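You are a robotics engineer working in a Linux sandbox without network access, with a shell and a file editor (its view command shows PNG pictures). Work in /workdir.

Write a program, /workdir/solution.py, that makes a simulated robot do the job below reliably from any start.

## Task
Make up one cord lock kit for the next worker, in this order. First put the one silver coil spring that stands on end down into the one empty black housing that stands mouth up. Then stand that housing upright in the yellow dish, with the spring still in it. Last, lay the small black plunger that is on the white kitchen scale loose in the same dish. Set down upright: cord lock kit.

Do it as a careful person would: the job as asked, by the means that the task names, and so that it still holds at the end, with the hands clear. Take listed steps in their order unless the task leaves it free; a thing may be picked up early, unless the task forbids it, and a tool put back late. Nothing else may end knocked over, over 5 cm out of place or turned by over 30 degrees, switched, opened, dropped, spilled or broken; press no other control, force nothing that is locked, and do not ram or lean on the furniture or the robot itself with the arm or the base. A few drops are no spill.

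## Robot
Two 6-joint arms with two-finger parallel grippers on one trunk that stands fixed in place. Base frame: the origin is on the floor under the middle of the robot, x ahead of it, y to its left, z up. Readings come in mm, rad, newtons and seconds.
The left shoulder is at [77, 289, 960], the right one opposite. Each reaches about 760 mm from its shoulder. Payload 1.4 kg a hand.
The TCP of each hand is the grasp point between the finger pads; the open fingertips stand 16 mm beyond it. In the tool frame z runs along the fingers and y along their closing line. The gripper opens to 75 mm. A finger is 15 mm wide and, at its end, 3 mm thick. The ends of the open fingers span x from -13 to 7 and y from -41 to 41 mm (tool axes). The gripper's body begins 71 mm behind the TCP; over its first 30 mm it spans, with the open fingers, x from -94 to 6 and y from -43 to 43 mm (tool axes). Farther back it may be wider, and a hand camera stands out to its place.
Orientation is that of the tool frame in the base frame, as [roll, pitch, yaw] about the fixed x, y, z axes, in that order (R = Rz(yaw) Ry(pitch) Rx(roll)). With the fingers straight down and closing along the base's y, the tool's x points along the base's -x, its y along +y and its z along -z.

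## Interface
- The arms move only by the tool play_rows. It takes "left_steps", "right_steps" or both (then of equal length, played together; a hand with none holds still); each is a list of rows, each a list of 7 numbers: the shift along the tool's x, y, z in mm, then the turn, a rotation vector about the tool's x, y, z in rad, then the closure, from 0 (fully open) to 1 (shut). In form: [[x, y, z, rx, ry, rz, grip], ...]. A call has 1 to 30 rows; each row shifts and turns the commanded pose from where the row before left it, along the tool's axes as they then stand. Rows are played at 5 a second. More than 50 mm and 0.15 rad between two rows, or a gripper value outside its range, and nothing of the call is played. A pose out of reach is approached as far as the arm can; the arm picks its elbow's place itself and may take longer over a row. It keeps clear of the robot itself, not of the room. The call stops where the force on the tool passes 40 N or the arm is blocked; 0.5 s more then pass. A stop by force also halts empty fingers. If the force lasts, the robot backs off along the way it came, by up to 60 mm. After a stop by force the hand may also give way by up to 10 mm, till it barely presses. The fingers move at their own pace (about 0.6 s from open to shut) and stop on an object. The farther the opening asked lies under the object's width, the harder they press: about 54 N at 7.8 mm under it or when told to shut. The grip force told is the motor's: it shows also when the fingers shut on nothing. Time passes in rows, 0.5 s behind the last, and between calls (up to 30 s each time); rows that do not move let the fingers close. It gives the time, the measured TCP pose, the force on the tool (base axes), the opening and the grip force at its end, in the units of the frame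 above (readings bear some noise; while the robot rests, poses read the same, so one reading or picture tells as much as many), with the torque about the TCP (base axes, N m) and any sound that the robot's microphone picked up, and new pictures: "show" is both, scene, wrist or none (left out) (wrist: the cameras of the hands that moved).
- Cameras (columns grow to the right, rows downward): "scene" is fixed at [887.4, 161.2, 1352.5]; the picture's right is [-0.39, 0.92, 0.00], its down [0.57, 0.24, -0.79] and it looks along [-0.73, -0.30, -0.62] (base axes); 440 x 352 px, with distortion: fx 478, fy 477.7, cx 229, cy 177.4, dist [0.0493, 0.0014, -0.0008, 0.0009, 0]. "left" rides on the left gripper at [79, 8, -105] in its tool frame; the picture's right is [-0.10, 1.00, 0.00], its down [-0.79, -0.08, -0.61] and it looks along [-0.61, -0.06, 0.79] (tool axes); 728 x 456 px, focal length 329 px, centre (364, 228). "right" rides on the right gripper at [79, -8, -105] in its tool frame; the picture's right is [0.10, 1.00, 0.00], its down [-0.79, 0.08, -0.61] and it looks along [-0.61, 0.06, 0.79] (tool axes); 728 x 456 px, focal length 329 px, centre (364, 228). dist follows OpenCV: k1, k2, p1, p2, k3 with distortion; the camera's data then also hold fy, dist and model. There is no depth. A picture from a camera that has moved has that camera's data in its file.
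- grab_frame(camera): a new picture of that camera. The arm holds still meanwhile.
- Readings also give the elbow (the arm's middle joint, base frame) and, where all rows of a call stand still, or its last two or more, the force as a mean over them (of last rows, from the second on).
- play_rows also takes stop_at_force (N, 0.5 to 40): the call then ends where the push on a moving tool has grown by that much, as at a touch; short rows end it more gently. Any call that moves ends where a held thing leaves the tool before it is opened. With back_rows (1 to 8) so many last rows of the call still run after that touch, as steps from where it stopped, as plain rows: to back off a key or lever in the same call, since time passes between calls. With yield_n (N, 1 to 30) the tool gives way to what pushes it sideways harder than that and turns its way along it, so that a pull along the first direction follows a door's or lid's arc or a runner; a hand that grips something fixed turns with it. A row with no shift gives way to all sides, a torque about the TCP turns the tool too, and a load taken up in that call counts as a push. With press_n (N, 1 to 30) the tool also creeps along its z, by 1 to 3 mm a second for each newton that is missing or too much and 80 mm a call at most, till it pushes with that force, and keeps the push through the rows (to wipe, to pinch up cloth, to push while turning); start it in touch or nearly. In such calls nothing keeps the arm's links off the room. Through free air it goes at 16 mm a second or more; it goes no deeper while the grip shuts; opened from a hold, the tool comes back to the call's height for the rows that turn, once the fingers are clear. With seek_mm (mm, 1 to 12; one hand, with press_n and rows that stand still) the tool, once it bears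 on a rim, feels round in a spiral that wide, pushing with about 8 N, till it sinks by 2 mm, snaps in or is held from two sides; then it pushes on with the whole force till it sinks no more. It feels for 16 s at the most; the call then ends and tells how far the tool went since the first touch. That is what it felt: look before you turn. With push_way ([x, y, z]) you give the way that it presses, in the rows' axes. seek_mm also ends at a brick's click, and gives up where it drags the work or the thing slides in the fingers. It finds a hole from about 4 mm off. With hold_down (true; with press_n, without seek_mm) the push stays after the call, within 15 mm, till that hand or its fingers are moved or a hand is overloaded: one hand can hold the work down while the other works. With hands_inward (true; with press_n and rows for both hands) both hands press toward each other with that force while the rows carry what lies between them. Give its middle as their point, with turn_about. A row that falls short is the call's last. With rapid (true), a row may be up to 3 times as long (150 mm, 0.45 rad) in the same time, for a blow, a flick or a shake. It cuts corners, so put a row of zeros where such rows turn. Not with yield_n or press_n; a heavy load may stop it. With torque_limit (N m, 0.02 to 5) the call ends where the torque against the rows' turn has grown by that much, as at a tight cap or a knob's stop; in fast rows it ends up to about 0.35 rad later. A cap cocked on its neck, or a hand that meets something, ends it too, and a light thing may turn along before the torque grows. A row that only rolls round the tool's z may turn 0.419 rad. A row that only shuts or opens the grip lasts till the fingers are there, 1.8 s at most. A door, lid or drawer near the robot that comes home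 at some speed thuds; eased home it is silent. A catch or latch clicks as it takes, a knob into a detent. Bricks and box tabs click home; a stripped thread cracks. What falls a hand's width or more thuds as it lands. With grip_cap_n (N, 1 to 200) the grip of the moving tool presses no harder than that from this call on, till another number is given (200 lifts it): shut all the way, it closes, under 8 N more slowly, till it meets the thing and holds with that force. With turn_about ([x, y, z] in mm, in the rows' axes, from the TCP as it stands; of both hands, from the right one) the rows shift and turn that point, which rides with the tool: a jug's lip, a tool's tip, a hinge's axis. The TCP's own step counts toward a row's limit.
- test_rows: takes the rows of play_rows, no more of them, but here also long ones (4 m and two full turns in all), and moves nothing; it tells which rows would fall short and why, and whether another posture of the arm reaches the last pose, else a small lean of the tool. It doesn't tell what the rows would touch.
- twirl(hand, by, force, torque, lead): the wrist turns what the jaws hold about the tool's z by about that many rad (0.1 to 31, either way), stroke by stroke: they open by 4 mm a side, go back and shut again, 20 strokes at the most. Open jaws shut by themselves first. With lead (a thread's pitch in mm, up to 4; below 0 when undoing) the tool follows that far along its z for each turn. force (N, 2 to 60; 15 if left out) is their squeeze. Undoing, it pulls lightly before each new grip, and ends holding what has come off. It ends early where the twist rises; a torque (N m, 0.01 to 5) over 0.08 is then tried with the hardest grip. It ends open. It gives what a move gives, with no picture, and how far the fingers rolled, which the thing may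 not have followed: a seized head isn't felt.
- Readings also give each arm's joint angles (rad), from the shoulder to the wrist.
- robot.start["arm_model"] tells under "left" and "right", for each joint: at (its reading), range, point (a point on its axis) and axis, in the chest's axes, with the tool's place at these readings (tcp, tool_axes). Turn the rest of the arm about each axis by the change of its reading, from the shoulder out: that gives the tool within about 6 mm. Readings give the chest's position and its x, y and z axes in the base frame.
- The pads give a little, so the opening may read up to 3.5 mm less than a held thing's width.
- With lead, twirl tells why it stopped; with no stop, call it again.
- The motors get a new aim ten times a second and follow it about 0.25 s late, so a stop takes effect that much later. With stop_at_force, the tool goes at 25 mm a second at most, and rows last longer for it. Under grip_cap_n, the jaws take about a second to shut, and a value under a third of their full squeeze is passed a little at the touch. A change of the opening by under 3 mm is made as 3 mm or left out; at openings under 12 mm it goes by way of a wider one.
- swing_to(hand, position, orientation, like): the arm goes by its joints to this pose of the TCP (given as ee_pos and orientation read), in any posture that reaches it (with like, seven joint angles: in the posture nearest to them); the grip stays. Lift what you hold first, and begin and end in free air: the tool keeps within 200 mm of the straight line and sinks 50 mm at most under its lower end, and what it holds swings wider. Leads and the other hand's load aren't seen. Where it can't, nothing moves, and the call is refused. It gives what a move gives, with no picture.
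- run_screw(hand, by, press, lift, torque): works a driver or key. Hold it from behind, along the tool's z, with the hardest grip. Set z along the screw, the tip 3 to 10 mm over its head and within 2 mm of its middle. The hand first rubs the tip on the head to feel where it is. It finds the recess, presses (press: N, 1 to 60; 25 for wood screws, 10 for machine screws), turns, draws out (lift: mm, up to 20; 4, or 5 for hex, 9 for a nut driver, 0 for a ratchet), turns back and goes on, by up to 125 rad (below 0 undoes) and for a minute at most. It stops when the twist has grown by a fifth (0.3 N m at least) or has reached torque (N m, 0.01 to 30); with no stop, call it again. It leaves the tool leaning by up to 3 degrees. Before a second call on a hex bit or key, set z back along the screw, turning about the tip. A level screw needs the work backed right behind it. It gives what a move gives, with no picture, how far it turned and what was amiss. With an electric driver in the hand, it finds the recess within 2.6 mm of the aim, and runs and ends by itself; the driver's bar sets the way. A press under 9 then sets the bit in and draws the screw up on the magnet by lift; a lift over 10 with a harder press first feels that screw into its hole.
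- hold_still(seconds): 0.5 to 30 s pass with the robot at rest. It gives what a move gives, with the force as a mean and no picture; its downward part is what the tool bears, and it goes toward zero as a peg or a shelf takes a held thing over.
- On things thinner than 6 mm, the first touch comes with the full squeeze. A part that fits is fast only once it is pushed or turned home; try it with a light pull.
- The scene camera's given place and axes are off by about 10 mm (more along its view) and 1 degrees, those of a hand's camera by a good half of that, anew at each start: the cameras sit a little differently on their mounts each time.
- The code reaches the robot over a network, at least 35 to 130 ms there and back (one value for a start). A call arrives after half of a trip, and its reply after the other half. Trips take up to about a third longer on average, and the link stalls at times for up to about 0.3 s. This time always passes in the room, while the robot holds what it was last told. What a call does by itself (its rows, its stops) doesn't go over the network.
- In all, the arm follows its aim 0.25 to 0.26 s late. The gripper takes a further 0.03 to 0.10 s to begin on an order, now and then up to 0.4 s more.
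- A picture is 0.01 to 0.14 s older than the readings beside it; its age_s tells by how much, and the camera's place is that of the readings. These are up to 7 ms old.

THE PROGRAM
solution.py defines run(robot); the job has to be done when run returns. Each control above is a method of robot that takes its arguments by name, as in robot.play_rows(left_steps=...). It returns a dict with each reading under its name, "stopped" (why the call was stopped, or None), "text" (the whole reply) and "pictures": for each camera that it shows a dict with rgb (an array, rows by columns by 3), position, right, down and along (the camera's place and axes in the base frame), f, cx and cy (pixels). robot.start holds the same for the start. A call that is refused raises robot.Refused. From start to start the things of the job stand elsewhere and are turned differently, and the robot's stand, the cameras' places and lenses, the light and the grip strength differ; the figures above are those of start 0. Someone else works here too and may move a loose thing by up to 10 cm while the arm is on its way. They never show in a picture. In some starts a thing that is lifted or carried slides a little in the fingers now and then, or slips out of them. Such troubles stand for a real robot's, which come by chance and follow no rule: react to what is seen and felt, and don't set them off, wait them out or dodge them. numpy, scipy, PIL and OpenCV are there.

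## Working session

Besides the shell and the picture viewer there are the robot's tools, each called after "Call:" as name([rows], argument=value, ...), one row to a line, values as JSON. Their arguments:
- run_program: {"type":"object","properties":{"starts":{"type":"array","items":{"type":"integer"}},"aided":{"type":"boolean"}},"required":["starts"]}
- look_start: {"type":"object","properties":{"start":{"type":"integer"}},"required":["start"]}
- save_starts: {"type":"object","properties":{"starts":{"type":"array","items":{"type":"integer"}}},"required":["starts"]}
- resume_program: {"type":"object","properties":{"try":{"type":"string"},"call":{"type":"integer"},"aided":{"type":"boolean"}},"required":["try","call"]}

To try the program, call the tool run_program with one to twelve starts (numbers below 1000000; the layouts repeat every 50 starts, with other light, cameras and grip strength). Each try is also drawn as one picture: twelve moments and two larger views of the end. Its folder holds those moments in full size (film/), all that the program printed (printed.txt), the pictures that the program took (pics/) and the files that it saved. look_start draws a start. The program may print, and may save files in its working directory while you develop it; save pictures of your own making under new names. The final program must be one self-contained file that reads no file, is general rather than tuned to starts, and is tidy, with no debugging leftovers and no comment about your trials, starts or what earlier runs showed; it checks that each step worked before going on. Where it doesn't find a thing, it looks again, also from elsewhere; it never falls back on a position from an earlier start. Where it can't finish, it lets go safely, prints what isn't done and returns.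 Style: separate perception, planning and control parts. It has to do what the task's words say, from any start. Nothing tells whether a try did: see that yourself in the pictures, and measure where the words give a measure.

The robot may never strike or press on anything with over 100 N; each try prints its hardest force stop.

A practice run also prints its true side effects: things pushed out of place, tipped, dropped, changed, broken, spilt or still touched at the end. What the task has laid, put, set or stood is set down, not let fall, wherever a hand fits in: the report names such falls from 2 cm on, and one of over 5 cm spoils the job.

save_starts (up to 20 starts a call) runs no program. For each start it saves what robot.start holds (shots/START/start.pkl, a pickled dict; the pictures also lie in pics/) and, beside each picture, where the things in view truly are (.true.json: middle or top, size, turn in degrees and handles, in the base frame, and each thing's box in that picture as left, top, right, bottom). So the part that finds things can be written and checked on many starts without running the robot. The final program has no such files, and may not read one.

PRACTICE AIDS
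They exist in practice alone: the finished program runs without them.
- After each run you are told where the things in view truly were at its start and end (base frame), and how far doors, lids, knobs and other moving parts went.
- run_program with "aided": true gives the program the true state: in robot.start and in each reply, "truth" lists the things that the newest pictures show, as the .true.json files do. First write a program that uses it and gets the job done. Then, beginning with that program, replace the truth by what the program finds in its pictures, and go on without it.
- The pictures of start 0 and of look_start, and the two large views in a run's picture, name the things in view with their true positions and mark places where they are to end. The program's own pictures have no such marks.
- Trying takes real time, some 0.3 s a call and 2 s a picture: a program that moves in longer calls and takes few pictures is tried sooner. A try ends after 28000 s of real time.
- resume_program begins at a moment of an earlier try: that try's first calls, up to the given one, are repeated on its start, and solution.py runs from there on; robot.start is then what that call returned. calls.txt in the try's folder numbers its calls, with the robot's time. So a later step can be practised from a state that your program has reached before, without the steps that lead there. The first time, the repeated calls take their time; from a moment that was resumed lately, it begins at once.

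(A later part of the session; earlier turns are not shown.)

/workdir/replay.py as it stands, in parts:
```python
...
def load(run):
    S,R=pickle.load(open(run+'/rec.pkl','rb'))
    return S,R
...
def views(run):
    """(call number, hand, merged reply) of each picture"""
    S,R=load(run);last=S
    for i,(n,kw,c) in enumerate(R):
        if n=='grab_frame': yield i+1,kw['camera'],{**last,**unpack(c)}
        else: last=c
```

```bash
cd /workdir && cat src/d_plan.py src/e_arm.py
```

```text
# ---------------------------------------------------------------- planning

class Trouble(Exception):
    """A step that could not be done."""


CAMERA = np.array([79.0, 0.0, -105.0])
SPRING_GRIP = np.array([0.5, 0.0, 12.0]), 14.5
HOUSING_GRIP = np.array([0.0, 0.0, 9.0]), 16.0
PITCHES = np.radians(np.arange(0, 51, 4))


def box(x, y, z):
    return np.array(np.meshgrid(x, y, z)).reshape(3, -1).T


def hand_points(opening):
    """Points on the fingers, the gripper's body and the camera, in the tool frame."""
    depths = np.array([16, 11, 6, 1, -4, -12, -20, -32, -45, -68])
    thick = np.interp(-depths, [-16, 4, 45, 68], [3, 6.5, 27, 31])
    back = np.interp(-depths, [-16, 4, 68], [-5, -23, -70])
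    one = np.vstack([np.c_[6 + (back - 6) * k, thick * j, depths] for k, j in ((0, 0), (0, 1), (0.5, 0.8), (1, 0), (1, 0.5))])
    return np.vstack([finger(one, -1, opening), finger(one, 1, opening),
                      box([6, -44, -94], [-43, 0, 43], [-71, -101]), CAMERA + box([-12, 12], [-22, 0, 22], [-14, 8])])


def clearance(world, points, names):
    """How near the points come to these things, in mm."""
    nearest = 100.0
    for thing in (world.things[name] for name in names if name in world.things):
        x, y, z = ((points - world.place(thing)) @ turn(thing.pose[2] * UP)).T
        if thing.name == "dish":
            radius = np.hypot(x, y)
            inner = ((z - DISH_FLOOR) * 23 - (radius - 32) * 30) / np.hypot(23, 30)
            gap = np.where((radius < 55) & (z < DISH_RIM), inner,
                           np.hypot(np.maximum(np.abs(radius - 57.5) - 2.5, 0), np.maximum(z - DISH_RIM, 0)))
        else:
            half, top = {"scale": (np.array(SCALE_SIZE) / 2, SCALE_TOP), "spring": ((3, 3), SPRING_LENGTH),
                         "housing": ((9.5, 6), HOUSING_TOP), "plunger": ((10, 6), PLUNGER_HEIGHT)}[thing.name]
            gap = np.linalg.norm(np.maximum([np.abs(x) - half[0], np.abs(y) - half[1], z - top], 0), axis=0)
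        nearest = min(nearest, gap.min())
    return nearest


class Grasp:
    """A hand's hold on a thing: a point of the tool lies at some height over the thing's foot."""

    def __init__(self, hand, grip, yaw, pitch, opening):
        self.hand, (self.point, self.height) = hand, grip
        self.yaw, self.pitch, self.opening = yaw, pitch, opening

    def pose(self, foot, yaw=None):
        R = tool_axes(self.yaw if yaw is None else yaw, self.pitch)
        return foot + self.height * UP - R @ self.point, R

    def room(self, world, foot, names, yaw=None, opening=None):
        """The hand's clearance from these things with the held one's foot at a place."""
        p, R = self.pose(foot, yaw)
        return clearance(world, p + hand_points(opening or self.opening) @ R.T, names)

    def reaches(self, world, foot, yaw=None, lift=40.0):
        p, R = self.pose(foot, yaw)
        return all(world.kinematics[self.hand].posture(p + z * UP, R) is not None for z in (lift, 0.0))


def plunger_grip(pitch):
    """The hold that keeps the fingertips' lowest corner just over the surface."""
    return np.array([0.5 + 4 * np.sin(pitch), 0.0, 13.5]), 0.8 + 2.5 * np.cos(pitch) + (5.5 - 4 * np.sin(pitch)) * np.sin(pitch)


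def facing(yaw, bearing):
    """The two headings along an axis, the one nearer to the bearing first."""
    near = bearing + wrap(yaw - bearing, np.pi)
    return near, near - np.sign(near - bearing) * np.pi


def nearest_hand(world, *places):
    return min(HANDS, key=lambda hand: max(world.kinematics[hand].distance(p) for p in places))


def look_pose(world, hand, target, distance, swing=0.0, pitch=0.0, roll=0.0, lead=0.0):
    """A pose from which the camera sees target about that far beyond the fingertips.

    With lead (rad) the target shows that far clear of the fingers.
    """
    kinematics = world.kinematics[hand]
    camera = world.mounts[hand][0] + world.errors[hand][World.SHIFT]
    sight = turn([0, lead, 0]) @ unit(np.array([6.0, 0, TIP]) - camera)
    for more in np.radians(np.arange(0, 46, 4)):
        for farther in (0, 40, 80):
            for yaw in kinematics.bearing(target) + swing * np.array([1, 0.5]):
                R = tool_axes(yaw, pitch + more) @ turn([roll, 0, 0])
                p = target - R @ (camera + sight * (141 + distance + farther))
                low = (p + hand_points(75) @ R.T)[:, 2].min()
                if pitch + more < 0.8 and low > world.table + 50 and kinematics.posture(p, R) is not None:
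                    return p, R
    return None


def plan_spring(world, hand):
    """A hold on the spring that also reaches the housing along its mouth."""
    spring, housing = world.things["spring"], world.things["housing"]
    kinematics, foot, mouth = world.kinematics[hand], world.place(spring), world.place(housing) + HOUSING_TOP * UP
    for pitch in PITCHES[:9]:
        grasps = [Grasp(hand, SPRING_GRIP, kinematics.bearing(foot) + swing, pitch, 17.0)
                  for swing in np.radians([0, 25, -25, 50, -50, 75, -75, 100, -100])]
        if not any(grasps[0].reaches(world, mouth, yaw) for yaw in facing(housing.pose[2], kinematics.bearing(mouth))):
            continue
        grasps = [grasp for grasp in grasps if grasp.reaches(world, foot)]
        if grasps:
            return max(grasps, key=lambda grasp: min(grasp.room(world, foot, ("housing", "scale", "dish")), 8))
    raise Trouble("the spring and the housing are out of reach")


def plan_housing(world):
    """A hold on the housing with which it can stand in the dish, its spot there and the heading."""
    housing, dish = world.things["housing"], world.place(world.things["dish"]) + DISH_FLOOR * UP
    foot = world.place(housing)
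    for pitch in PITCHES:
        for hand in sorted(HANDS, key=lambda hand: world.kinematics[hand].distance(dish)):
            kinematics = world.kinematics[hand]
            bearing = kinematics.bearing(dish)
            spot = turn(bearing * UP) @ [-4 - 12 * np.sin(pitch), -14.0, 0]
            for yaw in facing(housing.pose[2], kinematics.bearing(foot)):
                grasp = Grasp(hand, HOUSING_GRIP, yaw, pitch, 25.0)
                if (grasp.reaches(world, dish + spot, bearing) and grasp.reaches(world, foot, lift=50)
                        and grasp.room(world, foot, ("scale", "dish")) > 4):
                    return grasp, spot, bearing
    raise Trouble("no hand reaches both the housing and the dish")


def plunger_spot(world, grasp):
    """The spot in the dish and the heading at which a held plunger is laid farthest from all, or None."""
    dish = world.place(world.things["dish"]) + DISH_FLOOR * UP
    bearing, options = world.kinematics[grasp.hand].bearing(dish), []
    for spot in np.vstack([ring(22.0, 0, 16), ring(14.0, 0, 8)]):
        for yaw in bearing + np.radians([0, 20, -20]):
            body = dish + spot + plate(22, PLUNGER_WIDTH, 0) @ turn(yaw * UP).T
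            room = min(grasp.room(world, dish + spot, ("housing",), yaw, 17.0) - 3,
                       grasp.room(world, dish + spot + 2 * UP, ("dish",), yaw, 17.0) + 2,
                       clearance(world, body, ("housing",)) - 4)
            options.append((room - abs(yaw - bearing), spot, yaw))
    for room, spot, yaw in sorted(options, key=lambda option: -option[0]):
        if room > 3 and grasp.reaches(world, dish + spot, yaw):
            return spot, yaw
    return None


def plan_plunger(world):
    """A hold on the plunger, across its width, with which it can be laid in the dish."""
    plunger, dish = world.things["plunger"], world.place(world.things["dish"]) + DISH_FLOOR * UP
    foot = world.place(plunger)
    for pitch in PITCHES:
        for hand in sorted(HANDS, key=lambda hand: world.kinematics[hand].distance(dish)):
            kinematics = world.kinematics[hand]
            bearing = kinematics.bearing(dish)
            for yaw in facing(plunger.pose[2], kinematics.bearing(foot)):
                grasp = Grasp(hand, plunger_grip(pitch), yaw, pitch, 23.0)
                if (grasp.reaches(world, dish - 10 * heading(bearing), bearing) and grasp.reaches(world, foot)
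                        and grasp.room(world, foot, ("dish", "housing")) > 4 and plunger_spot(world, grasp)):
                    return grasp
    raise Trouble("no hand reaches both the plunger and the dish")


# ---------------------------------------------------------------- control: one arm

class Arm:
    """Moves a hand to true poses, making up for the calibrated errors and the joints' friction."""

    FRICTION = np.array([0.003, 0.009, 0.008, 0.006, 0.006, 0.006])
    FINEST = np.array([0.0015, 0.0008, 0.001, 0.002, 0.004, 0.004])

    def __init__(self, robot, hand, world):
        self.robot, self.hand, self.world = robot, hand, world
        self.kinematics = world.kinematics[hand]
        self.read(robot.start)
        self.aim = self.joints.copy()
        self.way, self.play, self.friction = np.zeros(6), np.zeros(6), self.FRICTION.copy()
        self.closure = 0.0

    def read(self, reply):
        self.reply, self.opening = reply, reply[self.hand + "_width"]
        R = Rotation.from_euler("xyz", reply[self.hand + "_orientation"]).as_matrix()
        near = np.array(reply[self.hand + "_joint angles"])[Kinematics.JOINTS]
        self.joints = self.kinematics.inverse(np.array(reply[self.hand + "_ee_pos"], float), R, near, -0.1, -0.1)[0]

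    def error(self, joints):
        return self.world.joint_errors(self.hand, self.kinematics.gravity(joints)) + self.play

    def pose(self):
        return self.kinematics.forward(self.joints + self.error(self.joints))

    def look(self):
        self.reply = {**self.reply, **self.robot.grab_frame(camera=self.hand)}
        view = self.world.view(self.hand, self.reply)
        self.joints, self.play = view.joints, view.play
        return view

    def move(self, p, R, pace=35.0):
        """Go straight to a pose, by pace mm a row."""
        start, axes = self.pose()
        spin = rotvec(axes.T @ R)
        count = int(np.ceil(max(np.linalg.norm(p - start) / pace, np.linalg.norm(spin) / 0.11, 1)))
        q, path = self.joints, []
        for share in np.arange(1, count + 1) / count:
            true, miss = self.kinematics.inverse(start + share * (p - start), axes @ turn(share * spin),
                                                 q + self.error(q), 0.08, 0.22)
            q = true - self.error(true)
            path.append(q)
        if miss > 5:
            raise Trouble(f"the {self.hand} hand can't reach {np.round(p)}")
        self.follow(path)

    def shift(self, by, pace=35.0):
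        p, R = self.pose()
        self.move(p + by, R, pace)

    def sidestep(self, by):
        """Move the fingertips along their closing line with the last joint alone, which is the finest."""
        R = self.kinematics.forward(self.joints)[1]
        self.follow([self.joints + np.eye(6)[5] * by / (self.kinematics.jacobian(self.joints)[:3, 5] @ R[:, 1])])

    def follow(self, path):
        """Play a path of joint readings. Each joint's aim leads it by its friction."""
        before, way, last = self.joints, self.way, self.joints
        lag = self.aim - self.joints
        short = np.abs(path[-1] - before).max() < 0.2
        droop, aims = (lag - way * self.friction) * short, []
        for q in path:
            moves = np.abs(q - last) > self.FINEST
            way = np.where(moves, np.sign(q - last), way)
            last = np.where(moves, q, last)
            aims.append(last + droop + way * self.friction)
        self.send(aims)
        turned = (way * self.way < 0) & (way * (self.joints - before) > 0.003) & (np.abs(last - before).max() < 0.06)
        felt = np.clip(way * (self.aim - self.joints - lag) / 2, 0.3 * self.FRICTION, 2.5 * self.FRICTION)
        self.friction = np.where(turned, 0.6 * self.friction + 0.4 * 0.85 * felt, self.friction)
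        self.way = way
        if short: dbg("  mv", self.hand[0], len(path), "want", (last - before) * 1e3, "miss", (self.joints - last) * 1e3, "lag", (self.aim - self.joints) * 1e3)  #DBG

    def send(self, aims, **options):
        rows = []
        for aim in aims:
            parts = 1 + int(np.abs(self.row(self.aim, aim) / [28, 28, 28, 0.085, 0.085, 0.085]).max())
            stops = np.linspace(self.aim, aim, parts + 1)
            rows += [self.row(a, b) for a, b in zip(stops, stops[1:])]
            self.aim = aim
        rows = [[*map(float, row), self.closure] for row in rows + [np.zeros(6)]]
        for first in range(0, len(rows), 30):
            self.read(self.robot.play_rows(**{self.hand + "_steps": rows[first:first + 30]}, **options))
            if self.reply["stopped"] or "out of reach" in self.reply["text"]:
                self.aim, self.way = self.joints.copy(), np.zeros(6)
                raise Trouble(f"the {self.hand} arm was stopped: {self.reply['stopped'] or 'out of reach'}")

    def row(self, start, end):
        (p, R), (to, axes) = self.kinematics.forward(start), self.kinematics.forward(end)
        return np.r_[R.T @ (to - p), rotvec(R.T @ axes)]

    def open(self, opening):
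        self.closure = 1 - opening / 75
        self.send([self.aim])

    def grip(self, force):
        self.closure = 1.0
        self.send([self.aim] * 2, grip_cap_n=force)

    def rise(self, height):
        """Go straight up till the fingertips are that high over the table."""
        p, R = self.pose()
        missing = self.world.table + height - (p + TIP * R[:, 2])[2]
        if missing > 6:
            self.shift(missing * UP)

    def travel(self, p, R, height=55.0):
        """Go to a pose, passing at least that high over the table."""
        self.rise(height)
        lack = self.world.table + height - (p + TIP * R[:, 2])[2]
        if lack > 6:
            self.move(p + lack * UP, R)
        self.move(p, R)

    def park(self):
        side = np.sign(self.kinematics.shoulder[1])
        self.travel(np.r_[self.kinematics.shoulder[:2] + [220, side * 90], self.world.table + 240], tool_axes(side * 0.3))
```

```bash
cd /workdir && cat src/f_job.py dev_tail.py build.py replay.py lib.py
```

```text
# ---------------------------------------------------------------- control: the job

class Job:
    CALIBRATION_VIEWS = ((190, 0, 12, 0), (150, -45, 0, 0), (110, -45, 20, 10), (100, 0, 5, -12), (150, 45, 0, 0),
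                         (110, 40, 20, 0), (150, 0, 30, 12), (120, -20, 8, 0), (120, 20, 15, -8), (170, -30, 5, 8))

    def __init__(self, robot):
        self.robot, self.world = robot, World(robot.start)
        self.arms = {hand: Arm(robot, hand, self.world) for hand in HANDS}
        self.active, self.calibrated = None, set()
        self.leads = {"spring": [], "housing": []}

    def place(self, name):
        return self.world.place(self.world.things[name])

    def use(self, hand):
        """That arm, calibrated, with the other one out of its way."""
        if self.active not in (None, hand):
            self.arms[self.active].park()
        self.active = hand
        if hand not in self.calibrated:
            self.calibrate(self.arms[hand])
        return self.arms[hand]

    def survey(self):
        world = self.world
        scene = View(self.robot.start["pictures"]["scene"])
        views = [scene] + [world.view(hand, self.robot.start) for hand in HANDS]
        for name in self.leads:
            self.leads[name] = [spot for view in views for spot in spots(view, world.table, name == "spring")]
        scale, dish = locate_scale(scene, world.table), find_dish(scene, world.table)
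        world.things["scale"] = Thing("scale", scale, scale[2])
        world.things["dish"] = Thing("dish", dish.place)
        for hand in ("left", "right"):
            self.arms[hand].park()

    def calibrate(self, arm):
        """Look at the scale from several poses, with the fingers standing out against it."""
        world, good, fingers = self.world, 0, [0, 0]
        for k, (distance, *angles) in enumerate(self.CALIBRATION_VIEWS):
            pose = look_pose(world, arm.hand, self.place("scale") + SCALE_TOP * UP, distance, *np.radians(angles), -0.06)
            if pose is None:
                continue
            arm.closure = 1 - (50, 34, 60)[k % 3] / 75
            arm.travel(*pose)
            view = arm.look()
            view.finger_edges = find_fingers(view, 12 if min(fingers) else 40)
            for edges in view.finger_edges:
                fingers[int(edges.points[0, 1] > 0)] += 1
            edges = find_scale(view, world.table, world.things["scale"].pose)
            if edges is not None:
                world.note(view, "scale", edges, 20 if good > 1 else 80)
                good += 1
            world.adjust(view, 4)
            dbg("cal", arm.hand, k, good, fingers, world.things["scale"].pose, world.table)  #DBG
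            if good >= 7 and min(fingers) >= 3:
                break
        if good < 3 or min(fingers) < 1:
            raise Trouble(f"the {arm.hand} hand's camera could not be calibrated")
        self.calibrated.add(arm.hand)

    def sight(self, arm, name, within=130.0):
        """Take a picture and find a thing near where it was; tells whether it was found."""
        world, view = self.world, arm.look()
        thing = world.things.get(name)
        if name == "plunger":
            edges = find_scale(view, world.table, world.things["scale"].pose)
            if edges is not None:
                world.note(view, "scale", edges, 15)
            edges = find_plunger(view, world.table, world.things["scale"].pose)
        elif name == "dish":
            edges = find_dish(view, world.table)
        else:
            edges = find_upright(view, name, world.place(thing), within)
        if edges is not None:
            dbg("see", name, edges.place - (edges.place if thing is None else world.place(thing)), round(np.degrees(edges.yaw)), getattr(view, "dbg", 0))  #DBG
            world.note(view, name, edges, 15 if name == "dish" else 8, SCALE_TOP if name == "plunger" else thing.level)
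        else: dbg("see", name, "NOT FOUND", getattr(view, "dbg", 0))  #DBG
        world.adjust(view)
        self.view = view
        return edges is not None

    def inspect(self, arm, name, within, views=((60, 0), (40, 0.5), (40, -0.5))):
        """Look at a thing from near; tells whether it is there."""
        arm.closure = 1 - 40 / 75
        found = 0
        for k, (distance, swing) in enumerate(views):
            pose = look_pose(self.world, arm.hand, self.place(name) + 20 * UP, distance, swing, lead=0.15)
            if pose is None:
                continue
            arm.travel(*pose)
            found += self.sight(arm, name, within)
            if k == 1 and not found:
                break
        return found >= 2

    def find(self, name):
        """Find the spring or the housing, following the likeliest leads first."""
        tried = []
        for score, place in sorted(self.leads[name], key=lambda lead: -lead[0]):
            hand = nearest_hand(self.world, place)
            if self.world.kinematics[hand].distance(place) > 640 or place[0] < 200 or any(np.linalg.norm(place - p) < 25 for p in tried):
                continue
            tried.append(place)
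            self.world.things[name] = Thing(name, place)
            if self.active and self.world.kinematics[self.active].distance(place) < 580:
                hand = self.active
            if self.inspect(self.use(hand), name, 60):
                return
        raise Trouble(f"the {name} was not found")

    def take(self, name, grasp, force):
        """Close in on a thing from above, looking as the hand comes down, and grip it."""
        arm = self.use(grasp.hand)
        arm.closure = 1 - grasp.opening / 75
        p, R = grasp.pose(self.place(name))
        arm.travel(p + 40 * UP, R, 55)
        for height in (24, 12, 5, 0):
            self.sight(arm, name)
            p, R = grasp.pose(self.place(name))
            arm.move(p + height * UP, R, 8)
        for _ in range(6):
            self.sight(arm, name)
            (p, _), (here, R) = grasp.pose(self.place(name)), arm.pose()
            across, miss = (p - here) @ R[:, 1], p - here - R[:, 1] * ((p - here) @ R[:, 1])
            dbg("take", name, "miss", miss, "across", across)  #DBG
            if abs(miss[2]) > 1.0 or np.linalg.norm(miss[:2]) > 1.8:
                arm.shift(miss)
            elif abs(across) > 0.5:
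                arm.sidestep(across)
            else:
                break
        p, R = arm.pose()
        foot = R.T @ (self.place(name) - p)
        arm.grip(force)
        dbg("gripped", name, arm.opening, arm.reply[arm.hand + "_finger_force"], foot)  #DBG
        del self.world.things[name]
        return arm, foot * [1, 0, 1], R.T

    def lower(self, arm, foot, place, R, over=4.0):
        """Bring a held thing's foot down on a place, till the hand bears on it."""
        for height in (14, 6):
            arm.move(place + height * UP - R @ foot, R, 6)
        held_back = 0.0
        for _ in range(14):
            p, axes = arm.pose()
            arm.shift(-2 * UP)
            now, axes = arm.pose()
            held_back = max(0.0, held_back + 2 - (p - now)[2] - 0.3)
            height = (now + axes @ foot - place)[2]
            dbg("lower", height, "back", held_back, arm.reply[arm.hand + "_contact_force"], "xy", (now + axes @ foot - place)[:2])  #DBG
            arm.look(); tru(arm)  #DBG
            if height < -over or held_back > 3.5 and height < 4:
                break

    def spring_into_housing(self):
        world = self.world
        self.find("housing")
        self.find("spring")
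        hand = nearest_hand(world, self.place("spring"), self.place("housing"))
        if hand != self.active:
            self.inspect(self.use(hand), "housing", 20)
            self.inspect(self.use(hand), "spring", 20)
        grasp = plan_spring(world, hand)
        arm, foot, axes = self.take("spring", grasp, 7)
        arm.shift(38 * UP, 10)
        tru(arm)  #DBG
        edges = find_held_spring(arm.look(), foot, axes)
        if edges is None:
            raise Trouble("the spring is not in the hand")
        dbg("held", foot, edges.place, np.degrees(rotvec(edges.axes @ axes.T)))  #DBG
        foot, axes = edges.place, edges.axes
        mouth = self.place("housing") + HOUSING_TOP * UP
        yaw = next(yaw for yaw in facing(world.things["housing"].pose[2], arm.kinematics.bearing(mouth))
                   if grasp.reaches(world, mouth, yaw))
        R = tool_axes(yaw, grasp.pitch)
        dbg("insert: off radial", np.degrees(yaw - arm.kinematics.bearing(mouth)), "pitch", np.degrees(grasp.pitch))  #DBG
        arm.move(mouth + 30 * UP - R @ foot, R, 20)
        self.sight(arm, "housing")
        for height in (18, 10, 5):
            arm.move(self.place("housing") + (HOUSING_TOP + height) * UP - R @ foot, R, 6)
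            self.aim_spring(arm, foot, axes)
        for _ in range(30):
            along, across, height = self.aim_spring(arm, foot, axes)
            ahead = unit(arm.pose()[1][:, 0] * [1, 1, 0])
            if height < -7.5:
                break
            if abs(across) > 0.2 and height > 0:
                arm.sidestep(across)
            else:
                arm.shift(-2 * UP + (along * ahead if abs(along) > 1 and height > 2 else 0))
        arm.open(14)
        arm.look(); tru(arm)  #DBG
        arm.shift(25 * UP, 8)
        self.sight(arm, "housing")
        tru(arm)  #DBG

    def aim_spring(self, arm, foot, axes):
        """The mouth's offset from under the spring, along and across, and the spring's height over it."""
        world, view = self.world, arm.look()
        housing = world.things["housing"]
        mask = np.zeros(view.grey.shape, np.uint8)
        fill_hull(mask, view.tool_camera.project(foot + SHAPES["spring"] @ axes.T))
        clear = view.clear * (1 - cv2.dilate(mask, disc(3)))
        edges = trace_mouth(view, world.place(housing), housing.pose[2], clear)
        held = find_held_spring(view, foot, axes)
        dbg("  mouth", None if edges is None else (edges.place - world.place(housing), len(edges.points), edges.share), "held", None if held is None else held.place - foot, view.dbg)  #DBG
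        if edges is not None:
            world.note(view, "housing", edges, 8)
        world.adjust(view)
        p, R = arm.pose()
        miss = self.place("housing") + HOUSING_TOP * UP - p - R @ foot
        out = miss @ unit(R[:, 0] * [1, 1, 0]), miss @ unit(R[:, 1] * [1, 1, 0]), -miss[2]
        dbg("aim", np.array(out)); tru(arm)  #DBG
        return out

    def housing_into_dish(self):
        world = self.world
        self.inspect(self.use(plan_housing(world)[0].hand), "dish", 0, ((130, 0), (90, 0.3)))
        grasp, spot, yaw = plan_housing(world)
        dbg("housing plan", grasp.hand, np.degrees([grasp.yaw, grasp.pitch, yaw]))  #DBG
        self.inspect(self.use(grasp.hand), "housing", 20)
        arm, foot, axes = self.take("housing", grasp, 12)
        arm.shift(48 * UP, 12)
        arm.look(); tru(arm)  #DBG
        R = tool_axes(yaw, grasp.pitch)
        arm.move(self.place("dish") + spot + 48 * UP - R @ foot, R, 22)
        self.sight(arm, "dish")
        target = self.place("dish") + spot + DISH_FLOOR * UP
        self.lower(arm, foot, target, R)
        arm.open(24)
        arm.look(); tru(arm)  #DBG
        arm.shift(45 * UP, 8)
        world.things["housing"] = Thing("housing", target, yaw, DISH_FLOOR)
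        self.inspect(arm, "housing", 12)
        tru(arm)  #DBG

    def plunger_into_dish(self):
        world = self.world
        arm = self.use(self.active)
        arm.travel(*look_pose(world, arm.hand, self.place("scale") + SCALE_TOP * UP, 120, lead=0.3))
        self.sight(arm, "plunger")
        grasp = plan_plunger(world)
        dbg("plunger plan", grasp.hand, np.degrees([grasp.yaw, grasp.pitch]))  #DBG
        if grasp.hand != arm.hand:
            self.inspect(self.use(grasp.hand), "housing", 15)
        self.inspect(self.use(grasp.hand), "plunger", 20)
        arm, foot, axes = self.take("plunger", grasp, 12)
        arm.shift(30 * UP, 10)
        arm.look(); tru(arm)  #DBG
        spot, yaw = plunger_spot(world, grasp)
        R = tool_axes(yaw, grasp.pitch)
        arm.move(self.place("dish") + spot + 48 * UP - R @ foot, R, 22)
        self.sight(arm, "housing")
        self.lower(arm, foot, self.place("dish") + spot + DISH_FLOOR * UP, R, 0.0)
        arm.open(17)
        arm.look(); tru(arm)  #DBG
        arm.shift(45 * UP, 8)
        self.inspect(arm, "housing", 12, ((60, 0),))
        tru(arm)  #DBG


def run(robot):
    job = Job(robot)
    try:
        job.survey()
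        job.spring_into_housing()
        job.housing_into_dish()
        job.plunger_into_dish()
    except Trouble as trouble:
        print("Not done:", trouble)
    job.arms[job.active].park()


import pickle, traceback
np.set_printoptions(suppress=True, linewidth=250, precision=1, floatmode="fixed", legacy="1.25")
_LINES, _REC = [], []
def dbg(*a):
    _LINES.append("[%d] " % len(_REC) + " ".join("%.2f" % x if isinstance(x, float) else str(x) for x in a))
def tru(arm):
    T = {t["name"]: t for t in arm.reply.get("truth", [])}
    out = []
    for n, k in (("coil spring", "S"), ("cord lock housing with spring", "H"), ("cord lock plunger", "P")):
        if n in T: out.append("%s%s y%s t%s" % (k, np.array(T[n].get("centre", T[n].get("top"))), T[n].get("yaw"), T[n].get("tilt")))
    if out: dbg("    truth", *out)
class _Rec:
    def __init__(s, robot):
        s.robot, s.start, s.Refused = robot, robot.start, robot.Refused
    def __getattr__(s, name):
        def call(**kw):
            r = getattr(s.robot, name)(**kw)
            c = dict(r); c["pictures"] = {k: dict(p, rgb=cv2.imencode(".png", p["rgb"])[1]) for k, p in (r.get("pictures") or {}).items()}
            _REC.append((name, kw, c))
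            return r
        return call
_main = run
def run(robot):
    try:
        _main(_Rec(robot))
    except Exception:
        print(traceback.format_exc()[-900:])
    open("dbg.txt", "w").write("\n".join(_LINES) + "\n")
    pickle.dump((robot.start, _REC), open("rec.pkl", "wb"))
import sys,re
src=''.join(open(f'/workdir/src/{f}.py').read() for f in ('a_geom','b_see','b2_things','c_world','d_plan','e_arm','f_job'))
if 'final' in sys.argv: src=''.join(l for l in src.splitlines(True) if '#DBG' not in l and 'view.dbg' not in l)
else: src+=open('/workdir/dev_tail.py').read()
open('/workdir/solution.py','w').write(src)
import pickle,sys,cv2,numpy as np,subprocess
def load(run):
    S,R=pickle.load(open(run+'/rec.pkl','rb'))
    return S,R
def unpack(c):
    c=dict(c);c['pictures']={k:dict(p,rgb=cv2.imdecode(p['rgb'],1)) for k,p in c['pictures'].items()};return c
class End(BaseException): pass
class Fake:
    Refused=ValueError
    def __init__(s,run,stop=None): s.start,s.R=load(run);s.i=0;s.stop=stop
    def __getattr__(s,name):
        def call(**kw):
            if s.i>=len(s.R) or s.R[s.i][0]!=name or (s.stop and s.i>=s.stop): raise End()
            s.i+=1;return unpack(s.R[s.i-1][2])
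        return call
def replay(run,stop=None,src='/workdir/solution.py'):
    """returns (globals, job) after playing the recorded replies"""
    G={};exec(compile(open(src).read(),'solution.py','exec'),G)
    jobs=[];J=G['Job'];init=J.__init__
    def ini(s,*a): jobs.append(s);init(s,*a)
    J.__init__=ini
    try: G['_main'](G['_Rec'](Fake(run,stop)))
    except End: pass
    return G,jobs[0]
def views(run):
    """(call number, hand, merged reply) of each picture"""
    S,R=load(run);last=S
    for i,(n,kw,c) in enumerate(R):
        if n=='grab_frame': yield i+1,kw['camera'],{**last,**unpack(c)}
        else: last=c
import pickle,json,glob,sys,time
for _f in ('a_geom','b_see','b2_things','c_world','d_plan'): exec(compile(open(f'/workdir/src/{_f}.py').read(),_f,'exec'),globals())
np.set_printoptions(suppress=True,linewidth=220,precision=2)
def loadlog(p):
    L=pickle.load(open(p+'/log.pkl','rb'));return L,{t['name']:t for t in L[0][2].get('truth',[])}
def truth(s):
    T={}
    for f in sorted(glob.glob(f'shots/{s}/pics/*.true.json')):
        J=json.load(open(f)); J=J if isinstance(J,list) else J.get('things',J)
        for t in J: T.setdefault(t['name'],t)
    return T
def shot(s): return pickle.load(open(f'shots/{s}/start.pkl','rb'))
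def ctr(t): return np.array(t.get('centre',t.get('top')),float)
class Plot:
    def __init__(s,xl,yl,title='',w=400,h=260,gx=None,gy=None):
        s.xl,s.yl,s.w,s.h=xl,yl,w,h;s.im=np.full((h,w,3),255,np.uint8)
        for g,l,ax in((gx,xl,0),(gy,yl,1)):
            if g:
                for t in np.arange(np.ceil(l[0]/g)*g,l[1],g):
                    a,b=(s.px(t,yl[0]),s.px(t,yl[1])) if ax==0 else (s.px(xl[0],t),s.px(xl[1],t))
                    cv2.line(s.im,a,b,(0,0,0) if abs(t)<1e-9 else (220,220,220),1);cv2.putText(s.im,'%g'%round(t,3),(a[0]+2,a[1]-2),0,.35,(90,90,90),1)
        cv2.putText(s.im,title,(30,14),0,.5,(0,0,0),1);cv2.rectangle(s.im,(0,0),(w-1,h-1),(0,0,0))
    def px(s,x,y): return int((x-s.xl[0])/(s.xl[1]-s.xl[0])*s.w),int((s.yl[1]-y)/(s.yl[1]-s.yl[0])*s.h)
    def dots(s,x,y,c=(255,0,0)):
        for a,b in zip(x,y): cv2.circle(s.im,s.px(a,b),1,c,-1)
def sheet(ims,n,out='m.png'):
    ims=[getattr(i,'im',i) for i in ims]
    while len(ims)%n: ims.append(0*ims[0])
    cv2.imwrite(out,np.vstack([np.hstack(ims[i:i+n]) for i in range(0,len(ims),n)]))
def zoom(v,u,w=36,k=3,gam=.6,marks=(),text=''):
    x0,y0=int(u[0])-w,int(u[1])-w
    a=cv2.copyMakeBorder(v.rgb,300,300,300,300,0)[max(y0+300,0):,max(x0+300,0):][:2*w,:2*w]
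    if a.shape[:2]!=(2*w,2*w): a=np.zeros((2*w,2*w,3))
    im=cv2.resize((255*(a[:,:,::-1]/255.)**gam).astype(np.uint8),None,fx=k,fy=k,interpolation=cv2.INTER_CUBIC)
    for uv,c in marks:
        for p in np.atleast_2d(uv): cv2.circle(im,tuple(np.round((p-[x0,y0])*k*8-4).astype(int)),6,c,-1,shift=3)
    cv2.putText(im,text,(2,12),0,.45,(0,255,255),1)
    return im
```

```bash
cd /workdir && cat runs/008_start0/dbg.txt | cut -c1-230; echo ------; tail -30 runs/008_start18/dbg.txt | cut -c1-230
```

```text
[4] cal right 0 1 [0, 1] [444.0 116.9  -0.0] 750.06
[6] cal right 1 2 [1, 2] [443.6 121.7  -0.0] 749.27
[8] cal right 2 3 [2, 3] [441.8 122.6   0.0] 749.35
[10] cal right 3 4 [3, 4] [441.7 121.3   0.0] 749.83
[12] cal right 4 5 [4, 5] [441.2 120.8  -0.0] 749.68
[14] cal right 5 6 [5, 6] [441.3 120.5  -0.0] 749.16
[16] cal right 6 7 [6, 7] [441.1 120.2  -0.0] 749.47
[18] see housing [ -4.6 -26.1   0.0] 158 0.6394375
[20] see housing [ 0.4  0.7 -0.0] 159 0.62049097
[22] see housing [0.9 0.1 0.0] 157 0.624289
[24] see spring NOT FOUND 0
[26] see spring NOT FOUND 7.68
[28] see spring [-14.1   8.7  -0.0] 0 0.39
[30] see spring [0.0 0.4 0.0] 0 0.21
[32] see spring [ 2.0  0.1 -0.0] 0 0.34
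[34] see spring [-0.7  0.9 -0.0] 0 0.43
[35]   mv r 2 want [  4.9  29.2   9.4 -39.8   6.0   0.0] miss [-0.1 -3.1 -4.9  1.5  3.1 -0.6] lag [ 4.0 19.0 -4.9  1.0  6.7 -2.3]
[36] see spring [-0.5  0.6 -0.0] 0 0.39
[37]   mv r 2 want [  0.0  27.1   9.2 -29.0  -5.4   4.3] miss [ 0.1  8.4 -3.2  7.7 -2.9  1.8] lag [  4.5  16.2 -13.8   1.1  -2.6   7.5]
[38] see spring [-0.5  0.4  0.0] 0 0.23
[39]   mv r 1 want [  0.0   8.8   0.0 -19.9   0.0   0.0] miss [  2.2   0.9 -11.7   6.9   0.3   1.7] lag [  2.8  20.8 -14.2   1.6  -4.0   5.8]
[40] see spring [-0.7  0.5  0.0] 0 0.29
[41]   mv r 1 want [  0.0  12.6   5.8 -15.3   0.0  -4.7] miss [  0.9   3.3 -13.3   1.8  -2.9   2.8] lag [  2.8  22.4 -11.3   5.4  -2.0  -6.6]
[42] see spring [-0.8  0.2  0.0] 0 0.21
[42] take spring miss [-1.8 -1.8 -0.9] across -0.47
[43]   mv r 1 want [  0.0  -8.5  20.2 -11.5   0.0   0.0] miss [  1.4  12.0 -16.8  10.0  -1.3  -1.7] lag [ 1.9 -3.5 -4.6  1.6 -1.7 -3.5]
[44] see spring [-0.3  0.7  0.0] 0 0.32
[44] take spring miss [0.3 0.3 1.9] across -0.56
[45]   mv r 1 want [ 0.0 -1.3 -5.6  7.1  0.0  0.0] miss [  0.3   5.2 -20.1  11.1  -2.1  -2.2] lag [  2.2  -3.7 -11.1   8.6  -1.7  -1.2]
[46] see spring [0.4 1.0 0.0] 0 0.19
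[46] take spring miss [-1.0 -1.0 -1.7] across -0.62
[47]   mv r 1 want [ 0.0 -2.8 12.8 -9.7  0.0  0.0] miss [ 1.3  9.2  0.4 -1.2 -2.0  0.3] lag [  1.5  -7.5 -10.8   7.1  -1.6  -1.9]
[48] see spring [-0.0  0.9  0.0] 0 0.26
[48] take spring miss [1.9 1.8 4.3] across -0.94
[49]   mv r 1 want [  0.0   2.8 -24.1  21.6   0.0   0.0] miss [ 0.7  2.0 -5.5  6.0  0.1  2.0] lag [  0.7  14.1 -28.6  17.7  -3.7  -3.7]
[50] see spring [-0.4  0.0  0.0] 0 0.37
[50] take spring miss [ 0.5  0.5 -0.4] across -1.03
[51]   mv r 1 want [  0.0   0.0   0.0   0.0   0.0 -23.5] miss [  1.2   5.6 -15.2   7.1  -1.2   4.6] lag [  0.5  13.3 -23.9  16.8  -2.9  -7.4]
[52] see spring [-0.4 -0.0  0.0] 0 0.29
[52] take spring miss [-0.5 -0.5 -1.5] across -0.44
[53]   mv r 1 want [ 0.0  0.0  6.2 -6.0  0.0  0.0] miss [ -0.5   5.4 -13.6   4.7  -1.2  -1.1] lag [  1.5  13.5 -13.1  12.2  -2.9  -6.4]
[54] gripped spring 5.50 8.00 [ 3.1 -0.4 27.1]
[55]   mv r 4 want [  0.0 -58.0 -50.8 109.5   0.0   0.0] miss [ 1.0  8.3 -3.1  3.0 -1.9  1.0] lag [  0.9 -12.4 -16.5  12.8  -0.7  -0.0]
[55]     truth S[367.0  -3.0 793.0] y-159.0 t1 H[ 412.0 -138.0  762.0] y159.0 t0 P[416.0  92.0 771.0] y90.0 t90
[56] held [ 3.1 -0.0 27.1] [ 2.8 -0.2 25.9] [1.3 3.0 0.0]
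[56] insert: off radial -46.86 pitch 0.00
[58] see housing [0.8 0.5 0.0] 158 0.6735757
[59]   mv r 2 want [  0.0   8.9  21.1 -40.1   6.3   0.0] miss [-1.8 -9.3  4.2  2.1  6.9  3.3] lag [-2.1  7.1  3.1 -5.3  0.6  4.7]
[60]   mouth (array([-0.0,  0.5,  0.0]), 34, 0.9444444444444444) held [-0.2  0.3  0.3] 0.46
[60] aim [ 1.7  1.4 20.1]
[60]     truth S[ 413.0 -140.0  804.0] y133.0 t1 H[ 412.0 -138.0  762.0] y159.0 t0 P[416.0  92.0 771.0] y90.0 t90
[61]   mv r 2 want [  2.5  20.7  10.0 -26.9  -6.4   0.0] miss [  3.8 -10.2   6.3  -4.2  -0.1   4.5] lag [ 0.6 14.6 -0.7 -1.0 -5.1  0.7]
[62]   mouth (array([-0.1,  1.1,  0.0]), 24, 0.8888888888888888) held [-0.1  0.3  0.3] 0.46
[62] aim [ 0.0 -1.4 12.1]
[62]     truth S[ 413.0 -138.0  796.0] y133.0 t1 H[ 412.0 -138.0  762.0] y159.0 t0 P[416.0  92.0 771.0] y90.0 t90
[63]   mv r 2 want [ -2.4  17.8   1.7 -10.9   0.0   0.0] miss [-0.3 -0.2  6.3 -6.1  1.4 -2.3] lag [-3.6 12.9 -4.9  5.7 -5.9  2.2]
[64]   mouth (array([-0.8,  1.2,  0.0]), 17, 1.0) held [-0.2  0.3  0.2] 0.49
[64] aim [0.5 0.5 3.7]
[64]     truth S[ 412.0 -139.0  787.0] y133.0 t1 H[ 412.0 -138.0  762.0] y159.0 t0 P[416.0  92.0 771.0] y90.0 t90
[65]   mouth (array([-0.7,  1.0,  0.0]), 17, 1.0) held [-0.2  0.3  0.2] 0.48
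[65] aim [0.5 0.6 3.7]
[65]     truth S[ 412.0 -139.0  787.0] y133.0 t1 H[ 412.0 -138.0  762.0] y159.0 t0 P[416.0  92.0 771.0] y90.0 t90
[66]   mv r 1 want [ 0.0  0.0  0.0  0.0  0.0 12.7] miss [ 0.1  4.7  1.0  2.6 -2.9 -2.6] lag [-3.3  5.1 -2.1  0.7 -2.3  4.0]
[67]   mouth (array([-0.4,  0.4,  0.0]), 9, 0.9) held [-0.2  0.3  0.2] 0.48
[67] aim [-1.8  0.1  1.7]
[67]     truth S[ 411.0 -138.0  785.0] y132.0 t1 H[ 412.0 -138.0  762.0] y159.0 t0 P[416.0  92.0 771.0] y90.0 t90
[68]   mv r 1 want [ 0.0  3.8  2.2 -5.7  0.0  0.0] miss [-0.4 -6.0  0.6  2.6  0.1 -0.2] lag [-2.6  8.9 -0.3 -2.5 -1.5  4.8]
[69]   mouth (array([-0.5,  0.7,  0.0]), 11, 1.0) held [-0.2  0.3  0.2] 0.48
[69] aim [-0.7  0.5  1.6]
[69]     truth S[ 411.0 -138.0  785.0] y132.0 t1 H[ 412.0 -138.0  762.0] y159.0 t0 P[416.0  92.0 771.0] y90.0 t90
[70]   mv r 1 want [ 0.0  0.0  0.0  0.0  0.0 11.3] miss [ 0.2 -2.6  2.9 -0.9  0.5  2.7] lag [-2.9  9.0 -0.5 -2.3 -2.0  1.8]
[71]   mouth (array([-0.3,  0.8,  0.0]), 11, 0.9166666666666666) held [-0.2  0.3  0.2] 0.48
[71] aim [-0.7 -0.2  1.6]
[71]     truth S[ 411.0 -137.0  785.0] y131.0 t1 H[ 412.0 -138.0  762.0] y159.0 t0 P[416.0  92.0 771.0] y90.0 t90
[72]   mv r 1 want [ 0.0  3.8  2.2 -5.7  0.0  0.0] miss [-0.6 -6.4  2.9 -2.0  1.0 -0.5] lag [-2.1 13.0 -0.7 -0.9 -2.6  2.7]
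[73]   mouth (array([-0.0,  0.5, -0.0]), 12, 0.8571428571428571) held [-0.2  0.4  0.3] 0.49
[73] aim [ 0.1 -0.8  0.9]
[73]     truth S[ 412.0 -137.0  785.0] y131.0 t1 H[ 412.0 -138.0  762.0] y159.0 t0 P[416.0  92.0 771.0] y90.0 t90
[74]   mv r 1 want [  0.0   0.0   0.0   0.0   0.0 -18.1] miss [  0.5  -3.8  13.1 -12.4   1.6  -5.2] lag [-2.1 12.7 -8.3  8.5 -3.2 -3.1]
[75]   mouth (array([ 0.1, -0.2,  0.0]), 7, 0.875) held [-0.2  0.4  0.2] 0.48
[75] aim [-0.5  0.5 -1.2]
[75]     truth S[ 411.0 -138.0  783.0] y133.0 t1 H[ 412.0 -138.0  762.0] y159.0 t0 P[416.0  92.0 771.0] y90.0 t90
[76]   mv r 1 want [ 0.0  3.9  2.1 -5.6  0.0  0.0] miss [ 0.6 -6.3  2.8  4.8  1.8  0.5] lag [-2.0 15.1 -7.0  2.3 -3.3 -3.0]
[77]   mouth None held [-0.2  0.3  0.2] 0.47
[77] aim [-1.0  1.0 -1.7]
[77]     truth S[ 411.0 -139.0  782.0] y133.0 t1 H[ 412.0 -138.0  762.0] y158.0 t2 P[416.0  92.0 771.0] y90.0 t90
[78]   mv r 1 want [ 0.0  3.9  2.1 -5.6  0.0  0.0] miss [ 1.5 -6.6  0.8  5.2  1.8 -0.3] lag [-2.9 18.7 -4.5 -3.5 -3.2 -1.9]
[79]   mouth None held [-0.2  0.3  0.2] 0.46
[79] aim [-1.4  0.9 -1.7]
[79]     truth S[ 411.0 -139.0  782.0] y133.0 t1 H[ 412.0 -138.0  762.0] y158.0 t3 P[416.0  92.0 771.0] y90.0 t90
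[80]   mv r 1 want [ 0.0  3.9  2.1 -5.6  0.0  0.0] miss [-1.4 -5.7  1.7  4.2 -0.4 -1.7] lag [-0.8 22.3 -4.5 -7.5 -1.1 -0.8]
[81]   mouth None held [-0.2  0.2  0.0] 0.53
[81] aim [-1.1  1.5 -2.0]
[81]     truth S[ 410.0 -139.0  782.0] y132.0 t1 H[ 412.0 -138.0  762.0] y158.0 t5 P[416.0  92.0 771.0] y90.0 t90
[82]   mv r 1 want [ 0.0  3.9  2.1 -5.6  0.0  0.0] miss [ 1.1 -6.1  1.6  2.6  1.8  1.1] lag [ -1.6  25.4  -1.9 -12.0  -3.2  -1.6]
[83]   mouth None held [-0.2  0.2  0.1] 0.51
[83] aim [-1.2  1.0 -2.3]
[83]     truth S[ 410.0 -139.0  782.0] y132.0 t1 H[ 412.0 -138.0  762.0] y158.0 t6 P[416.0  92.0 771.0] y90.0 t90
[84]   mv r 1 want [ 0.0  3.9  2.1 -5.6  0.0  0.0] miss [  1.6   5.9  11.6 -18.2   1.9   2.3] lag [ -3.2  17.1 -10.4   5.1  -3.3  -3.3]
------
[8] cal right 2 3 [3, 3] [413.6 149.5  -0.0] 751.24
[10] cal right 3 4 [4, 4] [413.8 149.3  -0.0] 751.63
[12] cal right 4 5 [5, 5] [413.7 149.3  -0.0] 751.66
[14] cal right 5 6 [6, 6] [413.7 149.8   0.0] 750.42
[16] cal right 6 7 [7, 7] [412.6 148.4  -0.0] 750.21
[18] see housing [ 16.2 -23.3   0.0] 82 0.5810165
[20] see housing [ 0.9 -0.2  0.0] 81 0.8501545
[22] see housing [-1.4  1.0  0.0] 82 0.59984064
[24] see spring [  9.2 -19.9   0.0] 0 0.20
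[26] see spring [ 0.6  0.6 -0.0] 0 0.28
[28] see spring [-1.6  0.8  0.0] 0 0.20
[30] see spring [-1.0  1.8  0.0] 0 0.18
[31]   mv r 2 want [  4.5  29.2  19.6 -52.4   4.4   0.0] miss [ 1.1  3.4 -1.6  3.6  6.7  2.0] lag [ 3.5  5.3  8.3 -9.8  3.4 -6.1]
[32] see spring [-0.3  1.1 -0.0] 0 0.19
[33]   mv r 2 want [  0.0  22.1  15.4 -40.6  -7.5   4.5] miss [  2.9  -5.6   9.8 -10.8  -2.2   5.2] lag [ 2.3 12.5 -1.3  2.5 -4.9  4.2]
[34] see spring [-1.0  1.1  0.0] 0 0.22
[35]   mv r 1 want [  0.0  21.1  -1.5 -11.8   0.0   0.0] miss [ 2.3  8.8 -9.7  9.1 -0.6  3.1] lag [ 2.0  4.0 -6.6 -7.8 -4.4  3.9]
[36] see spring NOT FOUND inf
[37]   mv r 1 want [ -3.9   4.0  12.6 -24.4   0.0   0.0] miss [-0.9  0.8 -3.3 -4.1 -4.2  2.6] lag [-2.3  5.3  7.1 -3.5 -0.8  2.4]
[38] see spring NOT FOUND inf
[38] take spring miss [-2.1 -1.0 -0.5] across -0.63
[39]   mv r 1 want [ 0.0 -6.1 13.6 -7.9  0.0  0.0] miss [-0.7  2.4  8.0 -7.4 -2.3  0.8] lag [ -1.4 -14.1  -0.5   3.1  -0.6   2.3]
[40] see spring NOT FOUND inf
[40] take spring miss [1.3 0.6 2.1] across -0.29
[41]   mv r 1 want [  0.0   0.0 -10.1   9.8   0.0   0.0] miss [ 0.9 -0.2  1.1  5.2 -0.1  2.2] lag [ -1.9 -13.2 -13.4   9.6  -2.1   0.9]
[42] see spring NOT FOUND inf
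[42] take spring miss [ 1.5  0.7 -0.3] across -0.45
[43] gripped spring 5.20 7.30 [-1.1 -0.6 26.8]
[44]   mv r 4 want [  0.0 -75.8 -44.2 119.5   0.0   0.0] miss [ 0.3  0.4  2.5 -3.5  0.0  1.3] lag [ -3.4 -13.2  -9.4   6.3  -2.0  -2.6]
[44]     truth S[ 368.0 -136.0  796.0] y22.0 t2 H[385.0 -39.0 762.0] y-98.0 t0 P[630.0 459.0 753.0] y169.0 t90
```

```bash
cd /workdir && cat > vw.py <<'EOF'
# usage: vw.py run calls... : crops around the fingertips
import sys
from replay import *
run=sys.argv[1]; calls=[int(a) for a in sys.argv[2:] if a.isdigit()]
opt=dict(a.split('=') for a in sys.argv[2:] if '=' in a)
w=int(opt.get('w',50));k=int(opt.get('k',3));n=int(opt.get('n',4));gam=float(opt.get('g',.6))
ims=[]
for i,h,r in views(run):
    if i in calls or (i+1 in calls and 0):
        p=r['pictures'][h]; rgb=p['rgb']
        cx,cy=int(opt.get('x',364)),int(opt.get('y',205))
        a=cv2.copyMakeBorder(rgb,400,400,400,400,0)[cy-w+400:cy+w+400,cx-w+400:cx+w+400]
        im=cv2.resize((255*(a[:,:,::-1]/255.)**gam).astype(np.uint8),None,fx=k,fy=k,interpolation=cv2.INTER_CUBIC)
        cv2.putText(im,str(i),(2,14),0,.5,(0,255,255),1); ims.append(im)
while len(ims)%n: ims.append(0*ims[0])
cv2.imwrite('m.png',np.vstack([np.hstack(ims[i:i+n]) for i in range(0,len(ims),n)]))
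EOF
python vw.py runs/008_start0 42 56 60 62 64 73 77 83 85 87 89 91 w=45 k=3 && cp m.png m1.png; python - <<'EOF'
from replay import *
S,R=load('runs/008_start0');print(len(R))
S,R=load('runs/008_start18');print(len(R))
EOF
cat runs/008_start0/printed.txt
```

```text
85
46
Traceback (most recent call last):
  File "solution.py", line 1348, in run
    _main(_Rec(robot))
    ~~~~~^^^^^^^^^^^^^
  File "solution.py", line 1316, in run
    job.spring_into_housing()
    ~~~~~~~~~~~~~~~~~~~~~~~^^
  File "solution.py", line 1233, in spring_into_housing
    along, across, height = self.aim_spring(arm, foot, axes)
                            ~~~~~~~~~~~~~~~^^^^^^^^^^^^^^^^^
  File "solution.py", line 1256, in aim_spring
    dbg("  mouth", None if edges is None else (edges.place - world.place(housing), len(edges.points), edges.share), "held", None if held is None else held.place - foot, view.dbg)  #DBG
                                                                                                                                                                         ^^^^^^^^
AttributeError: 'HandView' object has no attribute 'dbg'
```

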